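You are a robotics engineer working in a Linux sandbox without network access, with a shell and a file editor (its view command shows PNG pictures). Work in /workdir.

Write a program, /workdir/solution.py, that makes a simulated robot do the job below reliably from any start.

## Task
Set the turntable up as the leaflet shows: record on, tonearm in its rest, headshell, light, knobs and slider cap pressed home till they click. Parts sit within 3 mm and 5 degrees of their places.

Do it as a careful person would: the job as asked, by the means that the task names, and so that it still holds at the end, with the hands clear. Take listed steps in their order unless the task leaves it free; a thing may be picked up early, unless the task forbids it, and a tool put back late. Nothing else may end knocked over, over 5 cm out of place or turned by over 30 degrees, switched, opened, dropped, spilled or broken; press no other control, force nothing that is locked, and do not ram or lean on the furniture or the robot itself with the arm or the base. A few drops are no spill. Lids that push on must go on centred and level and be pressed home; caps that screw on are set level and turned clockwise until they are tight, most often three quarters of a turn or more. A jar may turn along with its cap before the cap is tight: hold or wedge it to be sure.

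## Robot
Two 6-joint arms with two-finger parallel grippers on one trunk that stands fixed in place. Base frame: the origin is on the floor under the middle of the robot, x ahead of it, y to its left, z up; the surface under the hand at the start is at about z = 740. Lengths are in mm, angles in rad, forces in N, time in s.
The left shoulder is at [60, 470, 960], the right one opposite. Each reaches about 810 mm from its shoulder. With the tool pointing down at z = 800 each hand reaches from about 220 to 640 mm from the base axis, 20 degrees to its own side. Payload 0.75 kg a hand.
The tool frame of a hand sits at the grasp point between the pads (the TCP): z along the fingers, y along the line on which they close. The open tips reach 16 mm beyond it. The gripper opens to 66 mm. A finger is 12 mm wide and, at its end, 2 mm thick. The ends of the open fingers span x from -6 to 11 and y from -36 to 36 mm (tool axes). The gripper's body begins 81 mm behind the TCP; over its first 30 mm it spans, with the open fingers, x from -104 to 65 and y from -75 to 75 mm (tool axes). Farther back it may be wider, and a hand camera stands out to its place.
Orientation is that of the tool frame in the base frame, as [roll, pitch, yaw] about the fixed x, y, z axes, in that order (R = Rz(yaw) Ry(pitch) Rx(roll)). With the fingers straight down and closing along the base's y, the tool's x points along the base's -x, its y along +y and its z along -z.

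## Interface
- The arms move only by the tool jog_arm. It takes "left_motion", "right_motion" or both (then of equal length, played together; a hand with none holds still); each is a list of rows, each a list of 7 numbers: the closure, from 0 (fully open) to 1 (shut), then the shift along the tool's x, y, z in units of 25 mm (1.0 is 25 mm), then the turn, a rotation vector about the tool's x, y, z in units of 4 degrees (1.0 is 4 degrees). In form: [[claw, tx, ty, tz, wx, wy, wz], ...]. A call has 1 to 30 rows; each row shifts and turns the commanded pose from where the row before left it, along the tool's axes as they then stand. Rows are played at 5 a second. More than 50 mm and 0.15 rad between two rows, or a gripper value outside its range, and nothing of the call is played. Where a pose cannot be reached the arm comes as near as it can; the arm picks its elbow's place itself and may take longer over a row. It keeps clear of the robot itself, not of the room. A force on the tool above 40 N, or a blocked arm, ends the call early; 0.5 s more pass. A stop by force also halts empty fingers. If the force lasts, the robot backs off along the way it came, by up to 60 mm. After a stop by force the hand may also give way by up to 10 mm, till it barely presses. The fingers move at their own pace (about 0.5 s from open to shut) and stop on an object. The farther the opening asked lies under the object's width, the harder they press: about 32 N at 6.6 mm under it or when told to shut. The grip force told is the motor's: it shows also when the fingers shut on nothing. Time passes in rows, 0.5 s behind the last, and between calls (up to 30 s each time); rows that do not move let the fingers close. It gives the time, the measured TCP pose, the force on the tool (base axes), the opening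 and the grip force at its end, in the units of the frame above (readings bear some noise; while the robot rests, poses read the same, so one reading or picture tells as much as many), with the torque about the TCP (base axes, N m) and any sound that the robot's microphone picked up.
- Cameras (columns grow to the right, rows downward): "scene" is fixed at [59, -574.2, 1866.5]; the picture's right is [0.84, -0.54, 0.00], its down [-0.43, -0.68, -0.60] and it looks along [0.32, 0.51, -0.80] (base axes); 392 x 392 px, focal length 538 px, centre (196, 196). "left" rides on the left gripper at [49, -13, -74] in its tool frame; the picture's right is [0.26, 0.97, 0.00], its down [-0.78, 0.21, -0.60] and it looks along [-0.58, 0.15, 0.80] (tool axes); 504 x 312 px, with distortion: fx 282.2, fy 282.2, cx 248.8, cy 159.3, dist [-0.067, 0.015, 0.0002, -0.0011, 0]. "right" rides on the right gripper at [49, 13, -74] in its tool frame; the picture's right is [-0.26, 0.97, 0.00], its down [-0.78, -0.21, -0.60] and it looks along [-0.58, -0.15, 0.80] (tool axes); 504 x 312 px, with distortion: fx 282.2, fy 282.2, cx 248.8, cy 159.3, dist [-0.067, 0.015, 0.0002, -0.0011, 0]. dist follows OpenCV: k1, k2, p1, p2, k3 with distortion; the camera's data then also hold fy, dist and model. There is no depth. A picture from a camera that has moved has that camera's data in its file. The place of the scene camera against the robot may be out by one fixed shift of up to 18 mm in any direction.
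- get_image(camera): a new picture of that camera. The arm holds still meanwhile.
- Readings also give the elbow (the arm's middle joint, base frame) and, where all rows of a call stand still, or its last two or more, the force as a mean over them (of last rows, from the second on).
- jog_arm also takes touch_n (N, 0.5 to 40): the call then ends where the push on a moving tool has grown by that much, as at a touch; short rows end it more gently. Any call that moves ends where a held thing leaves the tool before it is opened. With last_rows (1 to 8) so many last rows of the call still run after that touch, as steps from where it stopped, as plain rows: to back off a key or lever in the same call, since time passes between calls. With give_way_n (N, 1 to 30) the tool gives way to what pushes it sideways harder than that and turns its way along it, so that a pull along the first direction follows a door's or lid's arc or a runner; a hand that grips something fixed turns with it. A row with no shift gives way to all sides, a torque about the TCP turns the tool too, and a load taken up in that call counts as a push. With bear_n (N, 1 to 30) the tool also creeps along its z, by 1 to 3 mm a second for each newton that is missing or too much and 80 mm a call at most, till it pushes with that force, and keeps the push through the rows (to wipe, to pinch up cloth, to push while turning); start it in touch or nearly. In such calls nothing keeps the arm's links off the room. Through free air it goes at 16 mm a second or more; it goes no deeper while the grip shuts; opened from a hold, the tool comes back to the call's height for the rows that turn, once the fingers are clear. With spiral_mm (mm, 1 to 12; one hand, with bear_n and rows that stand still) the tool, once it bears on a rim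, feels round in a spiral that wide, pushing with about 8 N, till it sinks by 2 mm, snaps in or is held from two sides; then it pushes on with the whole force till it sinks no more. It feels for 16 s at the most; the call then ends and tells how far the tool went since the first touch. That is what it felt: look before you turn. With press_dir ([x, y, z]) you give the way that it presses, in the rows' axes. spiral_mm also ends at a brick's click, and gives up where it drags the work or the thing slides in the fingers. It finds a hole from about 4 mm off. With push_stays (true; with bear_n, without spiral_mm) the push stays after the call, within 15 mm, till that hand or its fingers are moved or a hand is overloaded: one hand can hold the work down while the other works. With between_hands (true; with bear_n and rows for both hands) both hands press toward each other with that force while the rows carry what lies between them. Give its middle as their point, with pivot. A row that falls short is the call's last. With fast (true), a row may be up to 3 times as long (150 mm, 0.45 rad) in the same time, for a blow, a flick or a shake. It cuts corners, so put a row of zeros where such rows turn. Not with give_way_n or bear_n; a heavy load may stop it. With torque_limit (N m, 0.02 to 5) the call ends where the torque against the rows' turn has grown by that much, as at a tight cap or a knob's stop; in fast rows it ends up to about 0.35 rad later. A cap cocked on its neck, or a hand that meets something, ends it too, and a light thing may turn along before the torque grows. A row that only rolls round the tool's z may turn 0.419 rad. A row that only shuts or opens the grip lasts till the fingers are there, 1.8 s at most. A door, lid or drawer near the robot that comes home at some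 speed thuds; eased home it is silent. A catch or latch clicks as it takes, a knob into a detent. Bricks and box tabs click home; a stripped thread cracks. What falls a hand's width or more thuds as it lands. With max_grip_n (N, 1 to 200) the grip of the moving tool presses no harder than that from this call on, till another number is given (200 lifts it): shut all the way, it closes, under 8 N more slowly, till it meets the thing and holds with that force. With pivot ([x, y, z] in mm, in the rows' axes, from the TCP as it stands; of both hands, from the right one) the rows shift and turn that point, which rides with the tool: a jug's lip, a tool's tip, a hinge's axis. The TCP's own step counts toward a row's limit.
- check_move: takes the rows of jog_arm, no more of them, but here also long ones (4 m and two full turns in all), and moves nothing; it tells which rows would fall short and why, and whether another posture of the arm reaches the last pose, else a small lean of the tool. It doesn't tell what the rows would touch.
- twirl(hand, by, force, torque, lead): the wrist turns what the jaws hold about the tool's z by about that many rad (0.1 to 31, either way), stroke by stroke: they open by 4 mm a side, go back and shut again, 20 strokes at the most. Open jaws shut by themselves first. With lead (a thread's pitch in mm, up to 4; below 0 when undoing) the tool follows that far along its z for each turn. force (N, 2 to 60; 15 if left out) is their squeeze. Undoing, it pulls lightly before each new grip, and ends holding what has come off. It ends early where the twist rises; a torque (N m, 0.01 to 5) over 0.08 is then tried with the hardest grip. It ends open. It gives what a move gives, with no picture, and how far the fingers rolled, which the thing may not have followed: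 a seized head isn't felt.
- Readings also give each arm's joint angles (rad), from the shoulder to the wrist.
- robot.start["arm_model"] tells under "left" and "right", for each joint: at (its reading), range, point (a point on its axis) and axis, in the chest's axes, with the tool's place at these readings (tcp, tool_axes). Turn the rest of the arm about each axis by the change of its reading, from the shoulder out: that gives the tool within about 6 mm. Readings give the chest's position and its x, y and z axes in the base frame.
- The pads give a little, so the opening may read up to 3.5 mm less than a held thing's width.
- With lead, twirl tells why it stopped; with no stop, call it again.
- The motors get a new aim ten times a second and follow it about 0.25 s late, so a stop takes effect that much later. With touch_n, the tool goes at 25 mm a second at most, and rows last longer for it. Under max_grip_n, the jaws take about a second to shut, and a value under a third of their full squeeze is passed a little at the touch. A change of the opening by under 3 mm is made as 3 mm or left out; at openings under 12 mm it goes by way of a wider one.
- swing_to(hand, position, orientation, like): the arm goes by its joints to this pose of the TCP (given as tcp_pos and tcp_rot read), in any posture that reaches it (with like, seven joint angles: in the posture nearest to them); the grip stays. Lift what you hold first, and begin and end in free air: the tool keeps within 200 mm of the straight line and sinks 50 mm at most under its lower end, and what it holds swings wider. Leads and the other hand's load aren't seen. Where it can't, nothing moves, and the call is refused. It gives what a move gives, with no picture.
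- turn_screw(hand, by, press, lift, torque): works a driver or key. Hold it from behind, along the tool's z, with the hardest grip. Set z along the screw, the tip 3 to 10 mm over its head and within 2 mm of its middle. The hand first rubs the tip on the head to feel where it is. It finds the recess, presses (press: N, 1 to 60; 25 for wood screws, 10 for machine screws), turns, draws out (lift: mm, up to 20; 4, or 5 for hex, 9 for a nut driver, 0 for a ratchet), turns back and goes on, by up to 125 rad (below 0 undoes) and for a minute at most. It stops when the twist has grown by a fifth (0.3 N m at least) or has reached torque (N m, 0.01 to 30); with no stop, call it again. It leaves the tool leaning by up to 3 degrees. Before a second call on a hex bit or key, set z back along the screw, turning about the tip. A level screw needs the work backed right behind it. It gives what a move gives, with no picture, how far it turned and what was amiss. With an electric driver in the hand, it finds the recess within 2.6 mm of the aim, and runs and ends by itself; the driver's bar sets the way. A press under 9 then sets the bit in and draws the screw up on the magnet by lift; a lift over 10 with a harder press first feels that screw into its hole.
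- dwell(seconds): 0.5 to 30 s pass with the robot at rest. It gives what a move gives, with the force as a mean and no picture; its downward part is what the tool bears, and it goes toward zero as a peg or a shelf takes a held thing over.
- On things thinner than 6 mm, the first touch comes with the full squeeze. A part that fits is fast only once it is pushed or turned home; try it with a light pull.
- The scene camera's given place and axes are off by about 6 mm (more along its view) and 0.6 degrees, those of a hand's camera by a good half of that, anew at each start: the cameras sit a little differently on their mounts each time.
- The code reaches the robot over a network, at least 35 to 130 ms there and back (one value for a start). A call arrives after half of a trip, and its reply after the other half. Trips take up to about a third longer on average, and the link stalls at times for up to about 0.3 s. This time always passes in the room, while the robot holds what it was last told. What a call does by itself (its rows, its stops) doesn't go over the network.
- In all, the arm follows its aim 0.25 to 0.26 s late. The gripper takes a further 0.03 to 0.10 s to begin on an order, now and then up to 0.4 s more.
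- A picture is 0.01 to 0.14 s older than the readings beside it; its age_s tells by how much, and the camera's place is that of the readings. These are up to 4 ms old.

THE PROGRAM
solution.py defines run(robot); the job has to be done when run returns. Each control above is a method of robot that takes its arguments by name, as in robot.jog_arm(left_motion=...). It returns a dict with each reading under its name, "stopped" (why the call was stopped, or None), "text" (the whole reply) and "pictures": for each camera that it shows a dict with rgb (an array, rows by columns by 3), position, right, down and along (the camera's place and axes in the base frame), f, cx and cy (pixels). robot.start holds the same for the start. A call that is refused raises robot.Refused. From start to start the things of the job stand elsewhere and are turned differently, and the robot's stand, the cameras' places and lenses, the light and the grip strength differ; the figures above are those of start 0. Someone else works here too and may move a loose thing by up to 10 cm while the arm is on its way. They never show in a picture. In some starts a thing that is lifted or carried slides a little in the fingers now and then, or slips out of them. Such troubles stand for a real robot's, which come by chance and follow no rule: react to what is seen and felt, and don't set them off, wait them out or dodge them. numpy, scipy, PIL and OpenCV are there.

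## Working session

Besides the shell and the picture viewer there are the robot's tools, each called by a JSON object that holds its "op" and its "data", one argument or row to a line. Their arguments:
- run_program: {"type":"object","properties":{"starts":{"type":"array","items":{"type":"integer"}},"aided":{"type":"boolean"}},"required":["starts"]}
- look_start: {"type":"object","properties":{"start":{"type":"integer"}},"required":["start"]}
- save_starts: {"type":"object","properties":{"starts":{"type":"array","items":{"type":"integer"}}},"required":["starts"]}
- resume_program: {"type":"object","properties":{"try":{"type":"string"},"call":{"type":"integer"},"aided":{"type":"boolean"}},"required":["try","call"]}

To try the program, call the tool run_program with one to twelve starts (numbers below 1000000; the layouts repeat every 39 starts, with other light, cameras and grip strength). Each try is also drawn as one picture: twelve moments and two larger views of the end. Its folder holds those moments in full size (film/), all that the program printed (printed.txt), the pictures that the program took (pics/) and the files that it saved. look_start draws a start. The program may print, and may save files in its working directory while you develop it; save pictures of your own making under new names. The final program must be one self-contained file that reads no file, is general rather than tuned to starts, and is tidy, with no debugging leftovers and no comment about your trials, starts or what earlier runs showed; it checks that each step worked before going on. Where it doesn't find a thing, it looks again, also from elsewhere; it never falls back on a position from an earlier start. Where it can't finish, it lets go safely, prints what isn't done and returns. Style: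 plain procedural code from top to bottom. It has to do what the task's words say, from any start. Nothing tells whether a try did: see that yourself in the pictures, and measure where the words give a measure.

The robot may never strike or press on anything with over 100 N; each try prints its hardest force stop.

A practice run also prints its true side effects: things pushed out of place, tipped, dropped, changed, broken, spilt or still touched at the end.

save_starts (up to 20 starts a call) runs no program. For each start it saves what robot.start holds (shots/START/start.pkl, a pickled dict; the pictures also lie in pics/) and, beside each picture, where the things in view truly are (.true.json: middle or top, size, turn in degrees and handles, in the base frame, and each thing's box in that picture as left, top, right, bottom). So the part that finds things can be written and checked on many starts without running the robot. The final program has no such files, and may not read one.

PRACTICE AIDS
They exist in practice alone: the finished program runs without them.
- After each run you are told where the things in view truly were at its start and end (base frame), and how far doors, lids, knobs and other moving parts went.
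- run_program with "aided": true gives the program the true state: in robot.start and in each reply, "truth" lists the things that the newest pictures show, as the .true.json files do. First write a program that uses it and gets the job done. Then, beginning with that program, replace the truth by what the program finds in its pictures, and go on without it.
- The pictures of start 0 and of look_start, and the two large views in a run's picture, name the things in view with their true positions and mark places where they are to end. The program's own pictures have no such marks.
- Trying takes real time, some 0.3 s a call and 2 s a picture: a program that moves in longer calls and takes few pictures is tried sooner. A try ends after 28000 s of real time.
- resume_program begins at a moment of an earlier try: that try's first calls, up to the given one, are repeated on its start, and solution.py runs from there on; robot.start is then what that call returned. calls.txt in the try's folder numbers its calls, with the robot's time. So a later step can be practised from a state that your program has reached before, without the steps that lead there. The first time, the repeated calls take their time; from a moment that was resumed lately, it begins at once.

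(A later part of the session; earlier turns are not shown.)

```bash
cd /workdir && cat src/50_move.py src/55_travel.py
```

```text
# ---------------------------------------------------------------- moving the arms

def read_pose(reply, hand):
    return pose(Rotation.from_euler("xyz", reply[hand + "_tcp_rot"]).as_matrix(), reply[hand + "_tcp_pos"])


def take_readings(reply):
    """Notes a reply. The joint readings are coarse, so they are fused with the finer pose reading."""
    for hand, arm in ARMS.items():
        q = np.delete(reply[hand + "_joint angles"], 2)
        J, weights = jacobian(hand, q), np.repeat([1 / 0.1 ** 2, 1 / 0.001 ** 2], 3)
        miss = gap_between(tool_pose(hand, q, true=False), read_pose(reply, hand))
        arm.q = q + np.linalg.solve((J.T * weights) @ J + np.eye(6) / 0.00055 ** 2, (J.T * weights) @ miss)
        arm.width = reply[hand + "_gripper_width"]
        arm.force = np.array(reply.get(hand + "_mean force", reply[hand + "_ft_force"]))
    JOB.reply = reply
    JOB.snaps += "snap" in str(reply.get("heard"))
    return reply


def play(hand, aims, rest=3, **options):
    """Sends the arm through joint aims, one row each, and lets it come to rest."""
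    arm = ARMS[hand]
    poses = tool_pose(hand, np.array([arm.aim, *aims]), true=False)
    steps = [step_of(inv(a) @ b) / ROW_UNITS for a, b in zip(poses, poses[1:])] + rest * [np.zeros(6)]
    rows = [[float(arm.claw), *step.tolist()] for step in steps]
    for first in range(0, len(rows), 30):
        reply = take_readings(JOB.robot.jog_arm(**{hand + "_motion": rows[first:first + 30]}, **options))
        if reply["stopped"]:
            break
    if reply["stopped"] or "bear_n" in options:
        arm.aim, arm.aim_is_sure = arm.q - sag(hand, arm.q), False
    elif len(aims):
        arm.aim = aims[-1]
    return reply


def aim_for(hand, q, way):
    """The aim that brings the joints to q when they go the given way: it leads them by their sag and friction."""
    return q - sag(hand, q) - ARMS[hand].bias + FRICTION * way


def learn_bias(hand, before, way):
    """Notes what sag and friction leave unexplained in the joints that have just moved the way they were driven."""
    arm = ARMS[hand]
    slipped = ((arm.q - before) * way > 0.002) & arm.aim_is_sure
    arm.bias = np.clip(arm.bias + 0.55 * slipped * (aim_for(hand, arm.q, way) - arm.aim), -0.03, 0.03)


def glide(hand, T, pace=12, rest=3, free=True):
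    """Moves the tool straight to T at about pace mm a row. If it is free of any touch, the joints' bias is learnt."""
    arm = ARMS[hand]
    start, path = tool_pose(hand), [arm.q]
    gap = gap_between(start, T)
    count = int(max(norm(gap[:3]) / pace, norm(gap[3:]) / 0.07)) + 1
    shares = np.arange(1, count + 1) / count
    for s in shares:
        path.append(exact_joints(hand, pose(rot(s * gap[3:]) @ start[:3, :3], start[:3, 3] + s * gap[:3]), path[-1]))
    path = np.array(path)
    if joint_room(hand, path[-1]) < -0.1 or norm(gap_between(tool_pose(hand, path[-1]), T)[:3]) > 4:
        raise Setback("a pose is out of reach")
    ways = np.tanh(np.diff(path, axis=0) * count / 0.0015)
    if play(hand, aim_for(hand, path[1:], ways), rest)["stopped"]:
        raise Setback(f"the hand was stopped: {JOB.reply['stopped']}")
    if free:
        learn_bias(hand, path[0], ways[-1])


def settle(hand, T, point, within, axis=np.zeros(3), tries=6, free=True):
    """Nudges the tool till the given point of it lies where T has it. Small misses along the axis don't count."""
    arm = ARMS[hand]
    for attempt in range(tries + 1):
        gap = gap_between(tool_pose(hand), T, point)
        gap[:3] -= axis * np.clip(gap[:3] @ axis, -1, 1)
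        if norm(gap[:3]) < within and norm(gap[3:]) < 0.02 or attempt == tries:
            return norm(gap[:3])
        J = jacobian(hand, arm.q, point) * np.repeat([1, 40], 3)[:, None]
        damping = np.diag([15, 15, 15, 90, 90, 20]) ** 2
        step = 0.8 * np.linalg.solve(J.T @ J + damping, J.T @ (gap * np.repeat([1, 40], 3)))
        way, before = np.sign(step) * (np.abs(step) * norm(J.T) > 0.2), arm.q
        aim = aim_for(hand, arm.q + step, 0.85 * way)
        aim = np.where(way * (aim - arm.aim) < np.abs(step), arm.aim + step * np.abs(way), aim)
        if play(hand, [aim], rest=2)["stopped"]:
            raise Setback(f"the hand was stopped: {JOB.reply['stopped']}")
        if free:
            learn_bias(hand, before, way)


def swing(hand, q, halvings=3):
    """Moves the arm by its joints to the readings q, in stretches that each keep close to a straight line."""
    arm = ARMS[hand]
    aim = np.clip(aim_for(hand, q, np.tanh((q - arm.q) / 0.05)), *arm.limits.T)
    path = tool_pose(hand, np.linspace(arm.aim, aim, 9), true=False)
    at = path[:, :3, 3]
    if not halvings or norm(at - np.linspace(at[0], at[-1], 9)).max() < 110 and at[:, 2].min() > at[[0, -1], 2].min() - 30:
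        try:
            reply = take_readings(JOB.robot.swing_to(
                hand=hand, position=at[-1].tolist(), like=np.insert(aim, 2, 0).tolist(),
                orientation=Rotation.from_matrix(path[-1, :3, :3]).as_euler("xyz").tolist()))
        except JOB.robot.Refused as refusal:
            if not halvings:
                raise Setback(f"a swing was refused: {refusal}") from None
        else:
            arm.aim, arm.aim_is_sure = aim, not reply["stopped"]
            if reply["stopped"]:
                arm.aim = arm.q - sag(hand, arm.q)
                raise Setback(f"a swing was stopped: {reply['stopped']}")
            return
    middles = np.linspace(arm.q, q, 6)[2:4]
    swing(hand, middles[np.abs(middles[:, 4]).argmax()], halvings - 1)
    swing(hand, q, halvings - 1)


def set_opening(hand, width, **options):
    ARMS[hand].claw = float(np.clip(1 - width / FULL_OPENING, 0, 1))
    return play(hand, [], rest=3, **options)


def take_picture(hand):
    """A picture of a hand's camera, with the camera's true place."""
    picture = JOB.robot.get_image(camera=hand)["pictures"][hand]
    return make_view(hand, picture)


def make_view(hand, picture):
    arm = ARMS[hand]
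    rgb = np.asarray(picture["rgb"])
    return dict(hand=hand, q=arm.q, width=arm.width, rgb=rgb, image=rgb.astype(np.float32), f=picture["f"],
                fy=picture.get("fy", picture["f"]), cx=picture["cx"] - 0.5, cy=picture["cy"] - 0.5,
                dist=np.array(picture.get("dist", np.zeros(5)), float), T=tool_pose(hand) @ camera_pose(hand))


def wake_up(robot):
    """Sets up what is known about the arms from the start's readings."""
    JOB.robot, JOB.sightings, JOB.stands, JOB.seated, JOB.snaps = robot, [], [], {}, 0
    JOB.evidence, JOB.bare_table, JOB.table_colour, JOB.base_is_lost = {}, np.zeros((0, 2)), 140 * TABLE_TINT, True
    for notes in (PLACES, STOWAGE):
        notes.clear()
    for hand in SHOULDERS:
        picture = robot.start["pictures"][hand]
        eye = pose(squared_up(np.c_[picture["right"], picture["down"], picture["along"]]), picture["position"])
        ARMS[hand] = SimpleNamespace(
            limits=np.delete(robot.start["arm_model"][hand]["range"], 2, 0), errors=np.zeros((8, 6)),
            error_poses=[np.eye(4)] * 8, camera=inv(read_pose(robot.start, hand)) @ eye,
            claw=0.0, bias=np.zeros(6), aim_is_sure=False, held=None, hold=None)
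    take_readings(robot.start)
    for hand, arm in ARMS.items():
        arm.aim = arm.q - sag(hand, arm.q)


# ---------------------------------------------------------------- keeping clear of things

def clearance(centres, radii, skip=(), table=True):
    """For each set of spheres, the least gap to the table, the robot's trunk and the things on the table."""
    x, y, z = np.moveaxis(centres, -1, 0)
    trunk = np.minimum(np.hypot(np.maximum(x - TRUNK_FRONT, 0), np.maximum(np.abs(y) - 350, 0)),
                       np.hypot(np.maximum(x - STAND_FRONT, 0), np.maximum(z - STAND_TOP, 0)))
    gaps = np.minimum(z - TABLE * table - radii, 5 * (trunk - radii))
    radii = np.broadcast_to(radii, gaps.shape)
    for name, T in PLACES.items():
        if name not in skip:
            form, local = SHAPES[name], apply(inv(T), centres)
            near = norm(local - form["middle"]) - radii < form["radius"] + 30
            local, sizes, least = local[near], radii[near], gaps[near]
            for s in form["solids"] if len(local) else ():
                close = norm(local - s["middle"]) - sizes < s["radius"] + 30
                least[close] = np.minimum(least[close], distance_to(s, local[close]) - sizes[close])
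            gaps[near] = least
    return np.minimum(gaps.min(-1), 30)


def hand_clearance(hand, poses, width, skip=()):
    spheres = hand_spheres(hand, width)
    return clearance(spheres[:, :3] @ np.swapaxes(poses[:, :3, :3], 1, 2) + poses[:, None, :3, 3], spheres[:, 3], skip)


def forearm_centres(frames):
    return frames[:, 2, None, :3, 3] + frames[:, 2, None, :3, 2] * np.arange(0, 300, 50)[:, None]


def arm_spheres(hand, q):
    """The centres and radii of spheres round the forearm, the hand and what it holds."""
    arm, frames = ARMS[hand], link_frames(hand, q)
    spheres = hand_spheres(hand, arm.width)
    if arm.held:
        points = SHAPES[arm.held]["points"]
        points = points[np.unique(np.round(points / 12), axis=0, return_index=True)[1]]
        spheres = np.vstack([spheres, np.c_[apply(arm.hold, points), np.zeros(len(points))]])
    centres = spheres[:, :3] @ np.swapaxes(frames[:, 6, :3, :3], 1, 2) + frames[:, 6, None, :3, 3]
    return np.concatenate([centres, forearm_centres(frames)], 1), np.r_[spheres[:, 3], np.full(6, FOREARM_RADIUS)]


def arm_clearance(hand, q):
    """The least gap round an arm for each set of joint readings, the other arm included."""
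    centres, radii = arm_spheres(hand, q)
    others, sizes = arm_spheres(OTHER[hand], ARMS[OTHER[hand]].q[None])
    others, sizes = others[0, sizes > 15], sizes[sizes > 15]
    apart = (norm(centres[:, ::3, None] - others) - radii[::3, None] - sizes).min((1, 2)) - 15
    return np.minimum(clearance(centres, radii), apart)


def swing_is_clear(hand, a, b, ends):
    """Whether a swing keeps its distance. Near the given ends (place, gap) of the way it may pass closer."""
    path = np.linspace(a, b, int(np.abs(b - a).max() / 0.04) + 3)
    at = tool_pose(hand, path)[:, :3, 3]
    wanted = np.min([np.full(len(at), 22.0)] + [gap - 2 + 0.25 * norm(at - place) for place, gap in ends], 0)
    return all((arm_clearance(hand, path[k::4]) > wanted[k::4]).all() for k in (2, 0, 1, 3) if k < len(path))


def find_way(hand, goal):
    """Joint readings to swing through on the way to the goal, or None."""
    start = ARMS[hand].q
    pair = np.array([start, goal])
    ends = list(zip(tool_pose(hand, pair)[:, :3, 3], arm_clearance(hand, pair)))
    lifts = [size * np.array(way) for size in (0.12, 0.25, 0.45, 0.7)
             for way in ((0, -1, 0.5, 0, 0, 0), (0, -1, 0, 0, 0, 0), (0, -1, 1, 0, 0, 0))]
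    middle = (start + goal) / 2
    ways = [[]] + [[q + lift] for lift in lifts for q in (middle, goal, start)]
    ways += [[start + lift, goal + lift] for lift in lifts]
    rng = np.random.default_rng(0)
    ways += [[start + lifts[rng.integers(12)], middle + lifts[6] + rng.normal(0, 0.4, 6), goal + lifts[rng.integers(12)]]
             for _ in range(60)]
    for way in ways:
        stops = [start, *way, goal]
        if all(joint_room(hand, q) > -0.12 and joint_room(hand, q + [0, 0, 0, 0, 0.3 * np.sign(q[4]), 0]) > 0 for q in way) \
                and all(swing_is_clear(hand, a, b, ends) for a, b in zip(stops, stops[1:])):
            return stops[1:]
    return None


def parking_joints(hand):
    """A posture high up and to the side, with the hand turned about as it is now."""
    q = ARMS[hand].q
    return np.array([-0.1, -0.55, 1.75, 0, 1.45, np.clip(q[5], -2.6, 2.6)])


def travel(hand, goal):
    """Takes an arm to the joint readings, round the things on the table. The other arm makes room if it has to."""
    way = find_way(hand, goal)
    other = OTHER[hand]
    if way is None and norm(ARMS[other].q - parking_joints(other)) > 0.2:
        for q in find_way(other, parking_joints(other)) or []:
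            swing(other, q)
        way = find_way(hand, goal)
    if way is None:
        raise Setback("no clear way for the arm")
    for q in way:
        swing(hand, q)


def park(hand):
    if norm(ARMS[hand].q - parking_joints(hand)) > 0.2:
        travel(hand, parking_joints(hand))


def tool_turn(azimuth, tilt, spin):
    """A tool that leans from straight down toward the azimuth. With no spin its camera is on the near side."""
    return rz(azimuth) @ ry(180 - tilt) @ rz(spin)


def go_to_view(hand, target, distance, turns, costs):
    """Takes the camera to the cheapest free view of the target, with one of the given turns of the tool."""
    eye = camera_pose(hand)
    spot = apply(eye, distance * VIEW_AIM)
    poses = np.array([pose(R, target - R @ spot) for R in turns])
    q = np.vstack([rough_joints(hand, poses, side) for side in (1, -1)])
    costs = np.tile(costs, 2) + 0.15 * np.abs(q - ARMS[hand].q).sum(1) + 0.3 * np.abs(q[:, 3])
    for k in [k for k in np.argsort(costs) if joint_room(hand, q[k]) > 0.08][:60]:
        if arm_clearance(hand, q[k][None])[0] > 20:
            try:
                travel(hand, q[k])
            except Setback:
                continue
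            play(hand, [], rest=3)
            return True
    return False


def watch(hand, target, distance, spins=range(0, 360, 30)):
    """Takes a camera to a view from well above."""
    azimuth = heading(target - SHOULDERS[hand])
    turns = [tool_turn(azimuth + a, tilt, spin) for a, tilt, spin in product(range(-40, 41, 20), range(0, 61, 10), spins)]
    aim = camera_pose(hand)[:3, :3] @ VIEW_AIM
    return go_to_view(hand, target, distance, turns, [np.arccos(-(R @ aim)[2]) * 4 for R in turns])
```

```bash
cd /workdir && cat src/60_sight.py src/65_find.py src/67_survey.py
```

```text
# ---------------------------------------------------------------- measuring things that are about where expected

def holder(name):
    return next((hand for hand, arm in ARMS.items() if arm.held == name), None)


def blockers_in(view, but):
    """The fingers and all things other than the named ones, as they stand in a camera's frame."""
    eye = inv(view["T"])
    found = [(finger_shape(view["width"]), inv(camera_pose(view["hand"])), 0.8)]
    found += [(SHAPES[name], eye @ T, -0.5 if name == "base" else 0.3) for name, T in PLACES.items()
              if name not in (*but, "unseen")]
    for hand, arm in ARMS.items():
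        if arm.held not in (None, *but):
            found.append((SHAPES[arm.held], eye @ tool_pose(hand) @ arm.hold, 1.5))
        if hand != view["hand"]:
            found.append((finger_shape(arm.width), eye @ tool_pose(hand), 2))
    return found


def add_sighting(view, found, stand):
    JOB.sightings.append(dict(hand=view["hand"], q=view["q"], stand=stand, T=found["T"], information=found["information"]))
    calibrate()
    view["T"] = tool_pose(view["hand"], view["q"]) @ camera_pose(view["hand"])
    if JOB.stands:
        note_base()


def add_stand(T):
    """Notes that the base now stands somewhere else."""
    JOB.stands.append(pose(rz(heading(T[:3, 0])), [*T[:2, 3], TABLE]))


def sight_fingers(view):
    """Measures how the camera sits against the fingers."""
    eye = ARMS[view["hand"]].camera
    found = fit(view, finger_shape(view["width"]), inv(eye), carry_matrix(eye) * ERROR_SPREADS[7], tries=4000)
    if found["support"] > 0.7:
        add_sighting(view, found, None)
    return found["support"] > 0.7


def note_base():
    """Brings the base and the parts that sit on it up to date."""
    PLACES["base"] = JOB.stands[-1]
    for name, T in JOB.seated.items():
        PLACES[name] = PLACES["base"] @ T


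def sight_base(view):
    """The base's pose as this picture shows it, or as noted if it shows little of it. The calibration learns from it."""
    expected, A, noise = sighting_slopes(view["hand"], view["q"], len(JOB.stands) - 1)
    blockers = blockers_in(view, ["base"])
    for slide in (0, 7):
        spread = np.linalg.cholesky(2 * A @ JOB.doubt @ A.T + 16 * noise + slide ** 2 * np.diag([1, 1, 0, 0, 0, 3e-5]))
        found = fit(view, SHAPES["base"], expected, spread, blockers, tries=6000, keep=3)
        trace("base", view, found)
        if found["count"] < 60:
            break
        if found["support"] > 0.7 and (slide or found["surprise"] < 4):
            if slide:
                add_stand(view["T"] @ found["T"])
            if slide or found["count"] > 100:
                found = refine(view, SHAPES["base"], found["T"], found["T"], 3 * spread, blockers, (1, 0.7))
                add_sighting(view, found, len(JOB.stands) - 1)
            return view["T"] @ found["T"]
    if found["count"] > 90 and found["support"] < 0.5:
        JOB.base_is_lost = True
        raise Setback("the base isn't where it was")
    return PLACES["base"]


def measure(view, name, T, axes, sizes, tries=2500, through=()):
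    """Fits a thing whose pose T is known to within the sizes: three shifts and three turns in the frame axes."""
    spread = carry_matrix(inv(T) @ axes) * sizes
    found = fit(view, SHAPES[name], inv(view["T"]) @ T, spread, blockers_in(view, [name, *through]), tries)
    trace(name, view, found)
    return SimpleNamespace(T=view["T"] @ found["T"], support=found["support"], count=found["count"], fit=found,
                           evidence=found["evidence"], good=found["support"] > 0.6 and found["count"] > 25)


def sight_lying(view, name, doubt=3.0):
    """Measures a thing that lies near its noted place, and notes the new one."""
    T = PLACES[name]
    tilt = 0.03 if name in DISCS else 0.008
    found = measure(view, name, T, shift(apply(T, SHAPES[name]["middle"])), [doubt, doubt, 1, tilt, tilt, doubt / 50])
    if found.good:
        PLACES[name] = found.T
    return found.good


def sight_held(view, hand):
    """Measures how a part sits in a hand."""
    arm, tool = ARMS[hand], tool_pose(hand)
    for sizes in ([2, 0.6, 2, 0.025, 0.06, 0.025], [6, 1, 6, 0.12, 0.3, 0.15]):
        found = measure(view, arm.held, tool @ arm.hold, tool @ shift(TIP - [0, 0, 5]), sizes)
        if found.good:
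            trace("hold", change=step_of(inv(tool) @ found.T @ inv(arm.hold)))
            arm.hold = inv(tool) @ found.T
            return True
    return False


# ---------------------------------------------------------------- finding things wherever they lie

def colour_patches(view):
    """The hulls of the patches of each colour, once the picture is balanced on the table's own, and the table's pixels."""
    hue, depth, level = cv2.split(cv2.cvtColor(view["image"], cv2.COLOR_RGB2HSV))
    table = (np.abs(hue - 45) < 20) & (np.abs(depth - 0.3) < 0.2) & (level > 45)
    if table.sum() > 3000:
        JOB.table_colour = np.median(view["image"][table], 0)
    balanced = cv2.GaussianBlur(view["image"], (0, 0), 0.6) / JOB.table_colour * TABLE_TINT
    hsv = cv2.cvtColor(balanced.astype(np.float32), cv2.COLOR_RGB2HSV)
    hsv[..., 0] = (hsv[..., 0] + 30) % 360 - 30
    patches = {}
    for colour, (low, high) in PAINTS.items():
        mask = cv2.morphologyEx(cv2.inRange(hsv, low, high), cv2.MORPH_OPEN, np.ones((2, 2)))
        hulls = [cv2.convexHull(c)[:, 0].astype(np.float32) - 1
                 for c in cv2.findContours(mask, cv2.RETR_CCOMP, cv2.CHAIN_APPROX_SIMPLE)[0] if cv2.contourArea(c, True) < -15]
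        patches[colour] = hulls
    return patches, cv2.erode(cv2.inRange(hsv, *TABLE_PAINT), np.ones((7, 7)))


def middle_of(hull):
    m = cv2.moments(hull)
    return np.array([m["m10"], m["m01"]]) / m["m00"]


def on_level(view, pixel, z):
    """Where the sight line of a pixel meets a level plane."""
    line = view["T"][:3, :3] @ rays(view, pixel)[0]
    return view["T"][:3, 3] + line * (z - view["T"][2, 3]) / min(line[2], -0.05)


def find_base(view):
    """Finds the base anew, by the row of coloured rings round its knobs' shafts."""
    patches = colour_patches(view)[0]
    rings = [[on_level(view, middle_of(hull), TABLE + DECK) for hull in patches[colour]] for colour in KNOB_SPOTS]
    for red, yellow, blue in product(*rings):
        if abs(norm(red - blue) - 100) < 18 and norm(red + blue - 2 * yellow) < 22:
            row = pose(rz(heading(red - blue) - 90), (red + yellow + blue) / 3)
            found = measure(view, "base", row @ inv(shift(*KNOB_SPOTS["yellow"], DECK)), row,
                            [3, 3, 3, 0.03, 0.03, 0.04], tries=6000)
            if found.support > 0.7 and found.count > 100:
                add_stand(found.T)
                add_sighting(view, found.fit, len(JOB.stands) - 1)
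                return True
    return False


def on_base(X):
    return bool((np.abs(apply(inv(PLACES["base"]), X)[:2]) < (160, 110)).all())


def patch_poses(view, hull, name, rests):
    """The poses in which a thing would best fill a patch of its colour."""
    points, area, pixel, rated = SHAPES[name]["painted"], cv2.contourArea(hull), middle_of(hull), []
    middle, eye = (points.min(0) + points.max(0)) / 2, inv(view["T"])
    for rest in rests:
        mark = apply(rest, middle)
        floor = TABLE + DECK * (name in PARTS and on_base(on_level(view, pixel, TABLE + DECK + mark[2])))
        at = on_level(view, pixel, floor + mark[2])
        span = 360 // SHAPES[name]["order"] if abs(rest[2, 2]) > 0.99 else 360
        for turn in range(0, span, 15) if abs(at[0] - 480) < 400 and abs(at[1]) < 600 else ():
            T = pose(rz(turn), at) @ shift(-mark) @ rest
            drawn = cv2.convexHull(project(view, apply(eye @ T, points)).astype(np.float32))
            size = cv2.contourArea(drawn)
            if not 0.15 < area / size < 4:
                break
            shared = cv2.intersectConvexConvex(drawn, hull)[0]
            rated.append((shared / (area + size - shared), T))
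    rated.sort(key=lambda r: -r[0])
    return [T for share, T in rated[:4] if share > max(0.5, rated[0][0] - 0.12)]


def guesses(view, patches, name, any_way_up):
    """Poses at which a thing may stand, with how far off they may be in mm and in rad."""
    if name in PLACES:
        yield PLACES[name], 3, 0.06
    for thing, stand, T in STOWAGE:
        if name == thing and stand in PLACES:
            yield PLACES[stand] @ T, 5, 0.04
        if name == stand == "rack" and thing in PLACES and abs(PLACES[thing][2, 2]) < 0.3:
            yield pose(rz(heading(PLACES[thing][:3, 2]) + 90), PLACES[thing][:3, 3]) @ shift(-T[:3, 3]), 5, 0.04
    if name == "leaflet":
        for y in (-100, 0, 100):
            yield pose(rz(-90), PLACES["base"][:3, 3] + (280, y, 0)), 35, 0.12
    form = SHAPES[name]
    for hull in patches.get(form["paint"], ()):
        for T in patch_poses(view, hull, name, form["rests"] if any_way_up else form["rests"][:1]):
            yield T, 2 + form["radius"] / 20, 0.15


def overlap(name, T, other):
    """Whether a thing at T would stand where another one is noted."""
    if other == name or any({name, other} == {thing, stand} for thing, stand, _ in STOWAGE):
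        return False
    middle = apply(inv(PLACES[other]) @ T, SHAPES[name]["middle"])[None]
    return min(distance_to(s, middle)[0] for s in SHAPES[other]["solids"]) < 4


def take_stock(view, any_way_up=()):
    """Notes the loose things that a picture shows better than they were seen before, and where it shows the table."""
    patches, bare = colour_patches(view)
    for name in [*DISCS, "rack", "tray", "leaflet", *PARTS]:
        if name in JOB.seated or holder(name):
            continue
        for T, doubt, turn in guesses(view, patches, name, name in any_way_up):
            rivals = [other for other in PLACES if overlap(name, T, other)]
            if any(other not in JOB.evidence for other in rivals):
                continue
            tilt = 0.03 if name in DISCS else 0.008
            found = measure(view, name, T, shift(apply(T, SHAPES[name]["middle"])), [doubt, doubt, 1, tilt, tilt, turn],
                            tries=int(150 * doubt), through=rivals)
            if found.support > 0.7 and found.evidence > max(JOB.evidence.get(other, 10) for other in [name, *rivals]):
                for other in rivals:
                    forget(other)
                PLACES[name], JOB.evidence[name] = found.T, found.evidence
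    grid = np.array(list(product(range(100, 900, 10), range(-600, 600, 10), [TABLE])))
    pixels = project(view, apply(inv(view["T"]), grid))
    JOB.bare_table = np.vstack([JOB.bare_table, grid[in_picture(view, pixels) & (pick_pixels(bare, pixels) > 250), :2]])


def forget(name):
    for notes in (PLACES, JOB.evidence, JOB.seated):
        notes.pop(name, None)


def views_of(spots, distance=400):
    """Pictures of spots on the table from well above, each taken by the nearer of the empty hands."""
    for x, y in spots:
        for hand in sorted(ARMS, key=lambda h: -y * SHOULDERS[h][1]):
            if not ARMS[hand].held:
                if ARMS[hand].claw:
                    set_opening(hand, FULL_OPENING)
                if watch(hand, np.array([x, y, TABLE]), distance):
                    yield take_picture(hand)
                    break


def search_spots(near):
    """Spots from which the whole table is seen, beginning with the given one and those nearest to it."""
    return [tuple(near[:2]), *sorted(SURVEY, key=lambda spot: norm(spot - near[:2]))]


def look_for_base(near):
    for distance in (400, 340):
        if any(find_base(view) for view in views_of(search_spots(near), distance)):
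            JOB.base_is_lost = False
            return
    raise Setback("the base isn't to be seen")


def tour(hand):
    """Looks at the base from several sides and in several postures, to learn how the arm truly stands."""
    park(OTHER[hand])
    nudges = list(product(range(-30, 31, 15), (-10, 0, 10, 20), (-20, 0, 20)))
    for spot, distance, side, tilt, spin in TOUR:
        target = apply(PLACES["base"], (*spot, DECK))
        azimuth = heading(target - SHOULDERS[hand]) + side
        turns = [tool_turn(azimuth + a, tilt + b, spin + c) for a, b, c in nudges]
        if go_to_view(hand, target, distance, turns, np.abs(nudges) @ [1, 2, 1] / 15):
            view = take_picture(hand)
            try:
                sight_base(view)
            except Setback:
                if not find_base(view):
                    look_for_base(target)
                JOB.base_is_lost = False


def get_bearings():
    """Finds the base, calibrates both arms on it and notes what lies on the table."""
    PLACES["unseen"] = shift(0, 0, TABLE)
    for hand in ARMS:
        sight_fingers(make_view(hand, JOB.robot.start["pictures"][hand]))
    look_for_base(np.array([500, -60]))
    for hand in ("right", "left"):
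        tour(hand)
    views = list(views_of(SURVEY))
    del PLACES["unseen"]
    for view in views:
        take_stock(view)
```

```bash
cd /workdir && cat src/70_plan.py src/80_handle.py
```

```text
# ---------------------------------------------------------------- choosing hands and holds
# A stop is a pose of a part, with all the stances in which a hand can hold it there.
# A leg takes the part from one stop to another in one hand and with one hold.

def seat_poses(name):
    """Poses in which a part may be brought to its seat. A disc comes in a little aslant and is let go above it."""
    part, seat = PARTS[name], PLACES["base"] @ PARTS[name].seat
    if name in DISCS:
        return np.array([seat @ pose(rz(turn)) @ shift(0, 0, 10) @ pose(ry(-slant)) @ flip
                         for turn in range(0, 360, 5) for slant in (3, 6) for flip in part.turns[[0, 36]]])
    if name == "platter":
        return np.array([seat @ pose(rz(turn)) @ T for turn in range(0, 120, 10) for T in part.turns])
    return seat @ part.turns


def askew_tools(name, tools):
    """Tool poses that meet a part a little askew, so that it turns as the fingers shut, and what they cost."""
    tips, found = tools @ shift(TIP - [0, 0, 5]), [(tools, 0.0)]
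    for angle in (-13, -7, 7, 13):
        found.append((tips @ pose(rx(angle)) @ shift([0, 0, 5] - TIP), 2 + abs(angle) / 3))
    for angle in (-36, -24, -12, 12, 24, 36) if name in ("light", "cap") else ():
        turned_tips = tips.copy()
        turned_tips[..., :3, :3] = rz(angle) @ tips[..., :3, :3]
        found.append((turned_tips @ shift([0, 0, 5] - TIP), 2 + abs(angle) / 6))
    return found


def make_stop(name, holds, poses, leave, seat=False, askew=False):
    """The reachable stances for a part in any of the poses, from which it can be taken away by the shift leave."""
    exact, found = poses[None] @ holds[:, None], []
    for tools, price in askew_tools(name, exact) if askew else [(exact, 0.0)]:
        wrist = tools[..., 2, 3] - 97 * tools[..., 2, 2] - 60 * np.abs(tools[..., 2, 1])
        hold, turn = np.nonzero((tools[..., 2, 2] < 0.1) & (wrist > TABLE + 10) & (seat | (np.abs(tools[..., 2, 1]) < 0.3)))
        tools = tools[hold, turn]
        extra = price + (np.arccos(np.clip(-tools[:, 2, 2], -1, 1)) / 0.9) ** 2
        extra += (name not in DISCS) * (1 if seat else 30) * exact[hold, turn, 2, 1] ** 2
        extra += 12 * (seat and PARTS[name].host == "tonearm") * (tools[:, :3, 0] @ unit(leave) < 0.3)
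        for (h, hand), side in product(enumerate(ARMS), (1, -1)):
            q = np.array([rough_joints(hand, T, side) for T in (tools, tools @ shift(0, 0, -STANDOFF), shift(leave) @ tools)])
            room = joint_room(hand, q).min(0) - (np.ptp(q, axis=0).max(1) > 0.8)
            bend = (q[..., 2] * JOINT_SIGNS[hand][2]).min(0)
            cost = extra + 2 * np.exp(-np.maximum(room, 0) / 0.12) + 3 * np.exp((0.35 - bend) / 0.3) + 0.25 * np.abs(q[0, :, 3])
            k = np.flatnonzero(room > 0.02)
            found.append((h * len(holds) + hold[k], cost[k], tools[k], poses[turn[k]], q[1, k], q[2, k], np.full(len(k), price > 0)))
    stop = dict(zip(("way", "cost", "tool", "pose", "back", "away", "askew"), map(np.concatenate, zip(*found))))
    return SimpleNamespace(**stop, opening=np.zeros(len(stop["way"])), leave=leave, seat=seat)


def check_stance(name, stop, k, hand, width):
    """Settles how far the fingers open in a stance, and adds to its cost for passing close to other things."""
    T, options = stop.tool[k], []
    path = np.array([T @ shift(0, 0, -back) for back in (0, 10, 24, STANDOFF)] + [moved(T, stop.leave)])
    forearm = clearance(forearm_centres(link_frames(hand, stop.back[k][None])), FOREARM_RADIUS)[0]
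    skew = np.abs(np.sin(np.arccos(np.abs(T[:3, 1] @ stop.pose[k][:3, :3]).max().clip(0, 1)))) * stop.askew[k]
    for play_room, price in ((16, 0), (8, 0.5 if stop.seat else 1.5)):
        opening = min(FULL_OPENING, width + play_room + 30 * skew)
        gap = min(hand_clearance(hand, path, opening, [name]).min(), forearm)
        options.append((price + 3 * np.exp(-gap / 2) if gap > 0.3 else np.inf, opening))
        if options[0][0] < 1.2:
            break
    price, stop.opening[k] = min(options)
    stop.cost[k] += price


def free_spots(name):
    """A few spots spread over the table at which a part can be set down."""
    grid = np.array([(x, y, TABLE + 12) for x in range(235, 560, 15) for y in range(-345, 346, 15)], float)
    gaps = clearance(grid[:, None], np.array([SHAPES[name]["radius"] + 5]), [name], table=False)
    edges = ConvexHull(JOB.bare_table).equations
    gaps = np.minimum(gaps, -(grid[:, :2] @ edges[:, :2].T + edges[:, 2]).max(1) - SHAPES[name]["radius"])
    spots = []
    for aim in ((300, 0), (330, 130), (330, -130), (360, 260), (360, -260), (450, 240), (450, -240)):
        k = np.argmin(norm(grid[:, :2] - aim) - 5 * gaps + 1000 * (gaps < 5))
        if gaps[k] >= 5 and all(norm(grid[k, :2] - other[:2]) > 50 for other in spots):
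            spots.append(grid[k] - [0, 0, 12])
    return spots


def staging_poses(name):
    part = PARTS[name]
    for spot, rest in product(free_spots(name), () if name in DISCS else SHAPES[name]["rests"]):
        centred = moved(rest, -(rest[:3, :3] @ SHAPES[name]["middle"]) * [1, 1, 0])
        for turn in range(0, 360, 360 if len(part.turns) > 6 and abs(rest[2, 2]) > 0.9 else 30):
            yield pose(rz(turn), spot) @ centred


def best_route(name, stops, widths, prices, held=None):
    """The cheapest chain of legs from the first stop to the second, by way of the others."""
    def cheapest(stop):
        costs = np.full(2 * len(widths), np.inf)
        np.minimum.at(costs, stop.way, stop.cost)
        return costs + np.tile(prices, 2) / 2

    costs = np.array([cheapest(stop) for stop in stops])
    if held:
        costs[0] = np.where(np.arange(costs.shape[1]) == held, 0, np.inf)
    while True:
        to_go, routes = np.full(len(stops), np.inf), [[] for _ in stops]
        to_go[1] = 0
        for _ in range(3):
            onward = (costs + to_go[:, None])[1:]
            ends, total = onward.argmin(0) + 1, costs + onward.min(0) + LEG_COST
            routes = [[(a, ends[w], w)] + routes[ends[w]] if total[a, w] < to_go[a] else routes[a]
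                      for a, w in enumerate(total.argmin(1))]
            to_go = np.minimum(to_go, total.min(1))
        legs, settled = [], True
        for a, b, way in routes[0]:
            hand, hold = list(ARMS)[way // len(widths)], way % len(widths)
            ends = []
            for i in (a, b)[bool(held) and a == 0:]:
                stop = stops[i]
                k = np.argmin(np.where(stop.way == way, stop.cost, np.inf))
                if not stop.opening[k]:
                    check_stance(name, stop, k, hand, widths[hold])
                    costs[i], settled = cheapest(stop), False
                ends.append(SimpleNamespace(**{key: getattr(stop, key)[k] for key in STANCE_KEYS}, leave=stop.leave, seat=stop.seat))
            legs.append(SimpleNamespace(hand=hand, hold=hold, start=ends[0], end=ends[-1]))
        if settled:
            return to_go[0], legs


def plan_legs(name, hand=None, by_way_of_table=False):
    """How to bring a part to its seat, from where it lies or from the hand that has it: the cost and the legs."""
    part, lift = PARTS[name], UP * (42 if name in DISCS else 22)
    holds, widths, prices, held = part.holds, part.widths, part.costs, None
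    if hand:
        holds, widths, prices = np.r_[holds, [inv(ARMS[hand].hold)]], np.r_[widths, ARMS[hand].width + 2], np.r_[prices, 0]
        held = (list(ARMS).index(hand) + 1) * len(holds) - 1
    seat = make_stop(name, holds, seat_poses(name), PLACES["base"][:3, :3] @ part.way * -(part.engaged + part.hover), seat=True)
    if by_way_of_table:
        seat.cost[seat.way == held] = np.inf
    start = np.zeros((0, 4, 4)) if hand else PLACES[name] @ part.turns
    stops = [make_stop(name, holds, start, lift), seat]
    cost, legs = best_route(name, stops, widths, prices, held)
    if cost > 2 * LEG_COST + 3:
        stops[0] = make_stop(name, holds, start, lift, askew=True)
        stops += [make_stop(name, holds, T @ part.turns, lift) for T in staging_poses(name)]
        for stop in stops[2:] if hand else ():
            stop.cost[(stop.way % len(holds) == len(holds) - 1) & (stop.way != held)] = np.inf
        cost, legs = best_route(name, stops, widths, prices, held)
    trace("plan", name=name, cost=cost, legs=legs)
    return cost, legs


# ---------------------------------------------------------------- picking up and putting down

def go_to(hand, T, like):
    travel(hand, exact_joints(hand, T, like))
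    play(hand, [], rest=3)


def check_hold(hand):
    """Makes sure that the part is still between the fingers, and measures how it sits there."""
    arm, view = ARMS[hand], take_picture(hand)
    if arm.held not in DISCS and arm.width < 3 or not sight_held(view, hand):
        raise Setback(f"the {arm.held} isn't in the fingers as it should be")
    return view


def pick_up(name, leg):
    hand, arm, stance = leg.hand, ARMS[leg.hand], leg.start
    set_opening(hand, stance.opening)
    go_to(hand, stance.tool @ shift(0, 0, -STANDOFF), stance.back)
    before = PLACES[name] = stance.pose
    if not sight_lying(take_picture(hand), name):
        raise Setback(f"the {name} isn't where it was")
    T = PLACES[name] @ inv(before) @ stance.tool
    glide(hand, T @ shift(0, 0, -16), pace=8)
    settle(hand, T @ shift(0, 0, -16), TIP, 1.8, T[:3, 2])
    glide(hand, T, pace=5)
    settle(hand, T, TIP, 1.3)
    trace("settled", miss=gap_between(tool_pose(hand), T, TIP))
    set_opening(hand, 0)
    trace("shut", width=arm.width, wanted=PARTS[name].widths[leg.hold], miss=gap_between(tool_pose(hand), T, TIP))
    arm.held, arm.hold = name, inv(tool_pose(hand)) @ PLACES.pop(name)
    JOB.seated.pop(name, None)
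    glide(hand, moved(tool_pose(hand), stance.leave), pace=6)
    check_hold(hand)


def ease_off(hand):
    """Takes away the push that a hand has built up."""
    arm = ARMS[hand]
    play(hand, np.linspace(arm.aim, aim_for(hand, arm.q, 0), 5)[1:])


def let_go(hand, opening):
    """Opens the fingers and draws them back."""
    arm = ARMS[hand]
    ease_off(hand)
    PLACES[arm.held], arm.held = tool_pose(hand) @ arm.hold, None
    set_opening(hand, opening)
    glide(hand, tool_pose(hand) @ shift(0, 0, -STANDOFF), pace=6)


def set_down(name, leg):
    hand, stance = leg.hand, leg.end
    go_to(hand, moved(stance.tool, stance.leave), stance.away)
    check_hold(hand)
    T = stance.pose @ inv(ARMS[hand].hold)
    glide(hand, moved(T, 4 * UP), pace=6)
    glide(hand, moved(T, -1.5 * UP), pace=3, free=False)
    trace("down", miss=gap_between(tool_pose(hand), T, TIP))
    let_go(hand, stance.opening)
    sight_lying(take_picture(hand), name)


# ---------------------------------------------------------------- seating the parts

def press(hand, T, point, way, most):
    """Pushes harder step by step, keeping the point in line with T, till something clicks or gives way."""
    arm, snaps = ARMS[hand], JOB.snaps
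    for force in np.arange(2.5, most + 1, 2.5):
        J, gap = jacobian(hand, arm.q, point), gap_between(tool_pose(hand), T, point)
        left = gap[:3] @ way
        if JOB.snaps > snaps or left < -4:
            break
        gap[:3] -= left * way
        step = COMPLIANCE * (2.5 * way @ J[:3]) + 0.6 * np.linalg.pinv(J) @ gap
        if play(hand, arm.aim + np.outer([0.5, 1], step), rest=3)["stopped"]:
            break
    trace("press", n=force, left=gap_between(tool_pose(hand), T, point)[:3] @ way, miss=gap_between(tool_pose(hand), T, point), force=arm.force)


def seat_frame(view, name):
    """The base as the picture shows it, shifted by as much as the part that takes the named one sits off its place."""
    base, host = sight_base(view), PARTS[name].host
    base = PLACES["base"] if base is None else base
    if host not in JOB.seated:
        return base
    nominal, T = PARTS[host].seat, base @ JOB.seated[host]
    tilt = 0.004 if PARTS[host].round else 0.025
    found = measure(view, host, T, T @ shift(0, 0, 8), [0.3, 0.3, 0.4, tilt, tilt, 0.012], tries=600)
    actual = inv(base) @ found.T if found.good else JOB.seated[host]
    trace("host", change=step_of(inv(nominal) @ actual))
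    return base @ (shift(actual[:3, 3] - nominal[:3, 3]) if PARTS[host].round else actual @ inv(nominal))


def come_close(hand, entry, way, nose, hover):
    """Comes up to the entry in steps that all go the same way, so that no joint has to turn back at the end."""
    for left in (0.5 * hover, 0):
        glide(hand, moved(entry, -way * left), pace=4)
    settle(hand, entry, nose, 0.7, way, tries=10)
    trace("close", miss=gap_between(tool_pose(hand), entry, nose))


def wiggle(hand, T, nose, way, radius):
    """Bears lightly on a rim at T while the nose twists and rubs across the hole, each time in a new direction."""
    q, steps = exact_joints(hand, T, ARMS[hand].q), np.arange(29)
    J = jacobian(hand, q, nose)
    spots = radius * np.sin(steps * np.pi / 4)[:, None] * np.c_[np.cos(0.14 * steps), np.sin(0.14 * steps)]
    moves = np.c_[spots @ np.linalg.svd(way[None])[2][1:], np.outer(0.012 * radius * np.sin(steps * np.pi / 7), way)]
    path = q + moves @ np.linalg.pinv(J).T
    aims = aim_for(hand, path[1:], np.tanh(np.diff(path, axis=0) / 0.0007))
    play(hand, aims + COMPLIANCE * (4 * way @ J[:3]), rest=2)


def push_in(hand, T, nose, way, slack):
    """Slides a part onto its seat at T, a few mm at a time. It is there when no more than the slack is left."""
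    def left():
        return gap_between(tool_pose(hand), T, nose)[:3] @ way

    radii = [1.6, 2.2, 2.2, 3, 3]
    while left() > slack:
        goal = max(left() - 6, 0)
        glide(hand, moved(T, -way * goal), pace=3, free=False)
        if left() > max(goal + 2.5, slack):
            trace("stuck", goal=goal, left=left(), miss=gap_between(tool_pose(hand), moved(T, -way * left()), nose))
            if not radii:
                return False
            wiggle(hand, moved(T, -way * left()), nose, way, radii.pop(0))
    trace("in", left=left(), miss=gap_between(tool_pose(hand), T, nose))
    return True


def look_at_result(name, hand):
    part = PARTS[name]
    view = take_picture(hand)
    base = sight_base(view)
    base = PLACES["base"] if base is None else base
    found = measure(view, name, PLACES[name], shift(PLACES[name][:3, 3]), [2, 2, 2, 0.04, 0.04, 0.04])
    JOB.seated[name] = inv(base) @ found.T
    trace("result", off=apply(inv(base) @ found.T, SHAPES[name]["middle"]) - apply(part.seat, SHAPES[name]["middle"]), tilt=np.degrees(np.arccos(min(1, abs((base @ part.seat)[:3, 2] @ found.T[:3, 2])))))
    note_base()


def trim_weight(hand, T, way):
    """Slides the counterweight along its stub till the camera sees it at its place."""
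    for _ in range(8):
        view = check_hold(hand)
        base = seat_frame(view, "counterweight")
        left = ((base @ PARTS["counterweight"].seat)[:3, 3] - (tool_pose(hand) @ ARMS[hand].hold)[:3, 3]) @ way
        trace("trim", left=left)
        if abs(left) < 0.9:
            break
        goal = moved(T, way * ((tool_pose(hand)[:3, 3] - T[:3, 3]) @ way + left))
        settle(hand, goal, apply(ARMS[hand].hold, (0, 0, 0)), 0.7, tries=5, free=False)


def press_from_above(name):
    """Presses a part that sits on its seat home with the shut fingertips."""
    top = np.array([0, 0, SHAPES[name]["points"][:, 2].max()])
    holds = np.array([hold[0] for hold in grips(top, EYE[1], -UP, 0, 0, np.arange(-45, 46, 7.5), [1])])
    stop = make_stop(name, holds, PLACES[name] @ PARTS["hub"].turns, 20 * UP, seat=True)
    _, legs = best_route(name, [stop, stop], np.full(len(holds), -15.0), np.zeros(len(holds)))
    if not legs:
        raise Setback(f"no hand reaches the top of the {name}")
    hand, stance = legs[0].hand, legs[0].end
    park(OTHER[hand])
    set_opening(hand, 0)
    go_to(hand, moved(stance.tool, stance.leave), stance.away)
    base = sight_base(take_picture(hand))
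    base = PLACES["base"] if base is None else base
    T = moved(stance.tool, apply(base @ JOB.seated[name], top) - apply(stance.tool, TIP))
    come_close(hand, moved(T, 5 * UP), -UP, TIP, 12)
    glide(hand, T, pace=3, free=False)
    press(hand, T, TIP, -UP, 32.5)
    ease_off(hand)
    glide(hand, moved(T, 35 * UP), pace=6)
    set_opening(hand, 40)
    look_at_result(name, hand)


def seat_part(name, leg):
    hand, arm, stance, part = leg.hand, ARMS[leg.hand], leg.end, PARTS[name]
    hover = moved(stance.tool, stance.leave)
    go_to(hand, hover @ shift(0, 0, -25), stance.away)
    sight_base(take_picture(hand))
    glide(hand, hover, pace=8)
    base = seat_frame(check_hold(hand), name)
    way = base[:3, :3] @ part.way
    T = base @ inv(leg.base) @ stance.pose @ inv(arm.hold)
    nose = apply(arm.hold, part.nose)
    come_close(hand, moved(T, -way * (part.engaged + 1.5)), way, nose, min(part.hover, 12) - 1.5)
    snaps = JOB.snaps
    if not push_in(hand, T, nose, way, 4.5 if part.clicks else 2.5):
        glide(hand, moved(T, -way * (part.engaged + part.hover)), pace=3, free=False)
        raise Setback("blocked")
    if name == "counterweight":
        trim_weight(hand, T, way)
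    elif JOB.snaps == snaps:
        press(hand, T, nose, way, 27.5 if part.clicks else 5)
    let_go(hand, stance.opening)
    look_at_result(name, hand)
    if part.clicks and JOB.snaps == snaps and name != "headshell":
        press_from_above(name)


def lay_disc(name, leg):
    hand, arm, stance, part = leg.hand, ARMS[leg.hand], leg.end, PARTS[name]
    watcher = OTHER[hand]
    hover = moved(stance.tool, stance.leave)
    go_to(hand, moved(hover, 25 * UP), stance.away)
    glide(hand, hover, pace=8)
    watch(watcher, apply(PLACES["base"], (-30, 5, DECK + 40)), 270)

    def look(sizes):
        view = take_picture(watcher)
        base = seat_frame(view, name)
        found = measure(view, name, tool_pose(hand) @ arm.hold, tool_pose(hand) @ shift(0, 0, 85), sizes)
        trace("disc", change=step_of(inv(tool_pose(hand)) @ found.T @ inv(arm.hold)), off=(inv(base @ part.seat) @ found.T)[:3, 3])
        return base, found.T

    base, disc = look([4, 2, 4, 0.04, 0.01, 0.04])
    arm.hold = inv(tool_pose(hand)) @ disc
    centre = apply(arm.hold, (0, 0, 1))
    goal = apply(base @ inv(leg.base) @ stance.pose, (0, 0, 1))
    T = moved(stance.tool, goal - apply(stance.tool, centre))
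    come_close(hand, moved(T, UP * (part.engaged + 1.5)), -UP, centre, 10)
    base, disc = look([1, 1, 1, 0.01, 0.01, 0.01])
    centre = apply(inv(tool_pose(hand)) @ disc, (0, 0, 1))
    T = moved(stance.tool, apply(base @ inv(leg.base) @ stance.pose, (0, 0, 1)) - apply(stance.tool, centre))
    settle(hand, moved(T, UP * (part.engaged + 1.5)), centre, 0.6, UP, tries=10)
    if not push_in(hand, T, centre, -UP, 3.5):
        glide(hand, moved(T, UP * (part.engaged + part.hover)), pace=3, free=False)
        raise Setback("blocked")
    look([2, 5, 2, 0.08, 0.01, 0.03])
    let_go(hand, 14)
    PLACES[name] = base @ part.seat
    look_at_result(name, watcher)


def fit_part(name):
    while True:
        if not holder(name):
            _, legs = plan_legs(name)
            if not legs:
                raise Setback("no plan")
            park(OTHER[legs[0].hand])
            pick_up(name, legs[0])
        _, legs = plan_legs(name, holder(name))
        if not legs:
            raise Setback("no plan in hand")
        if legs[0].end.seat:
            legs[0].base = PLACES["base"]
            return (lay_disc if name in DISCS else seat_part)(name, legs[0])
        set_down(name, legs[0])
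```

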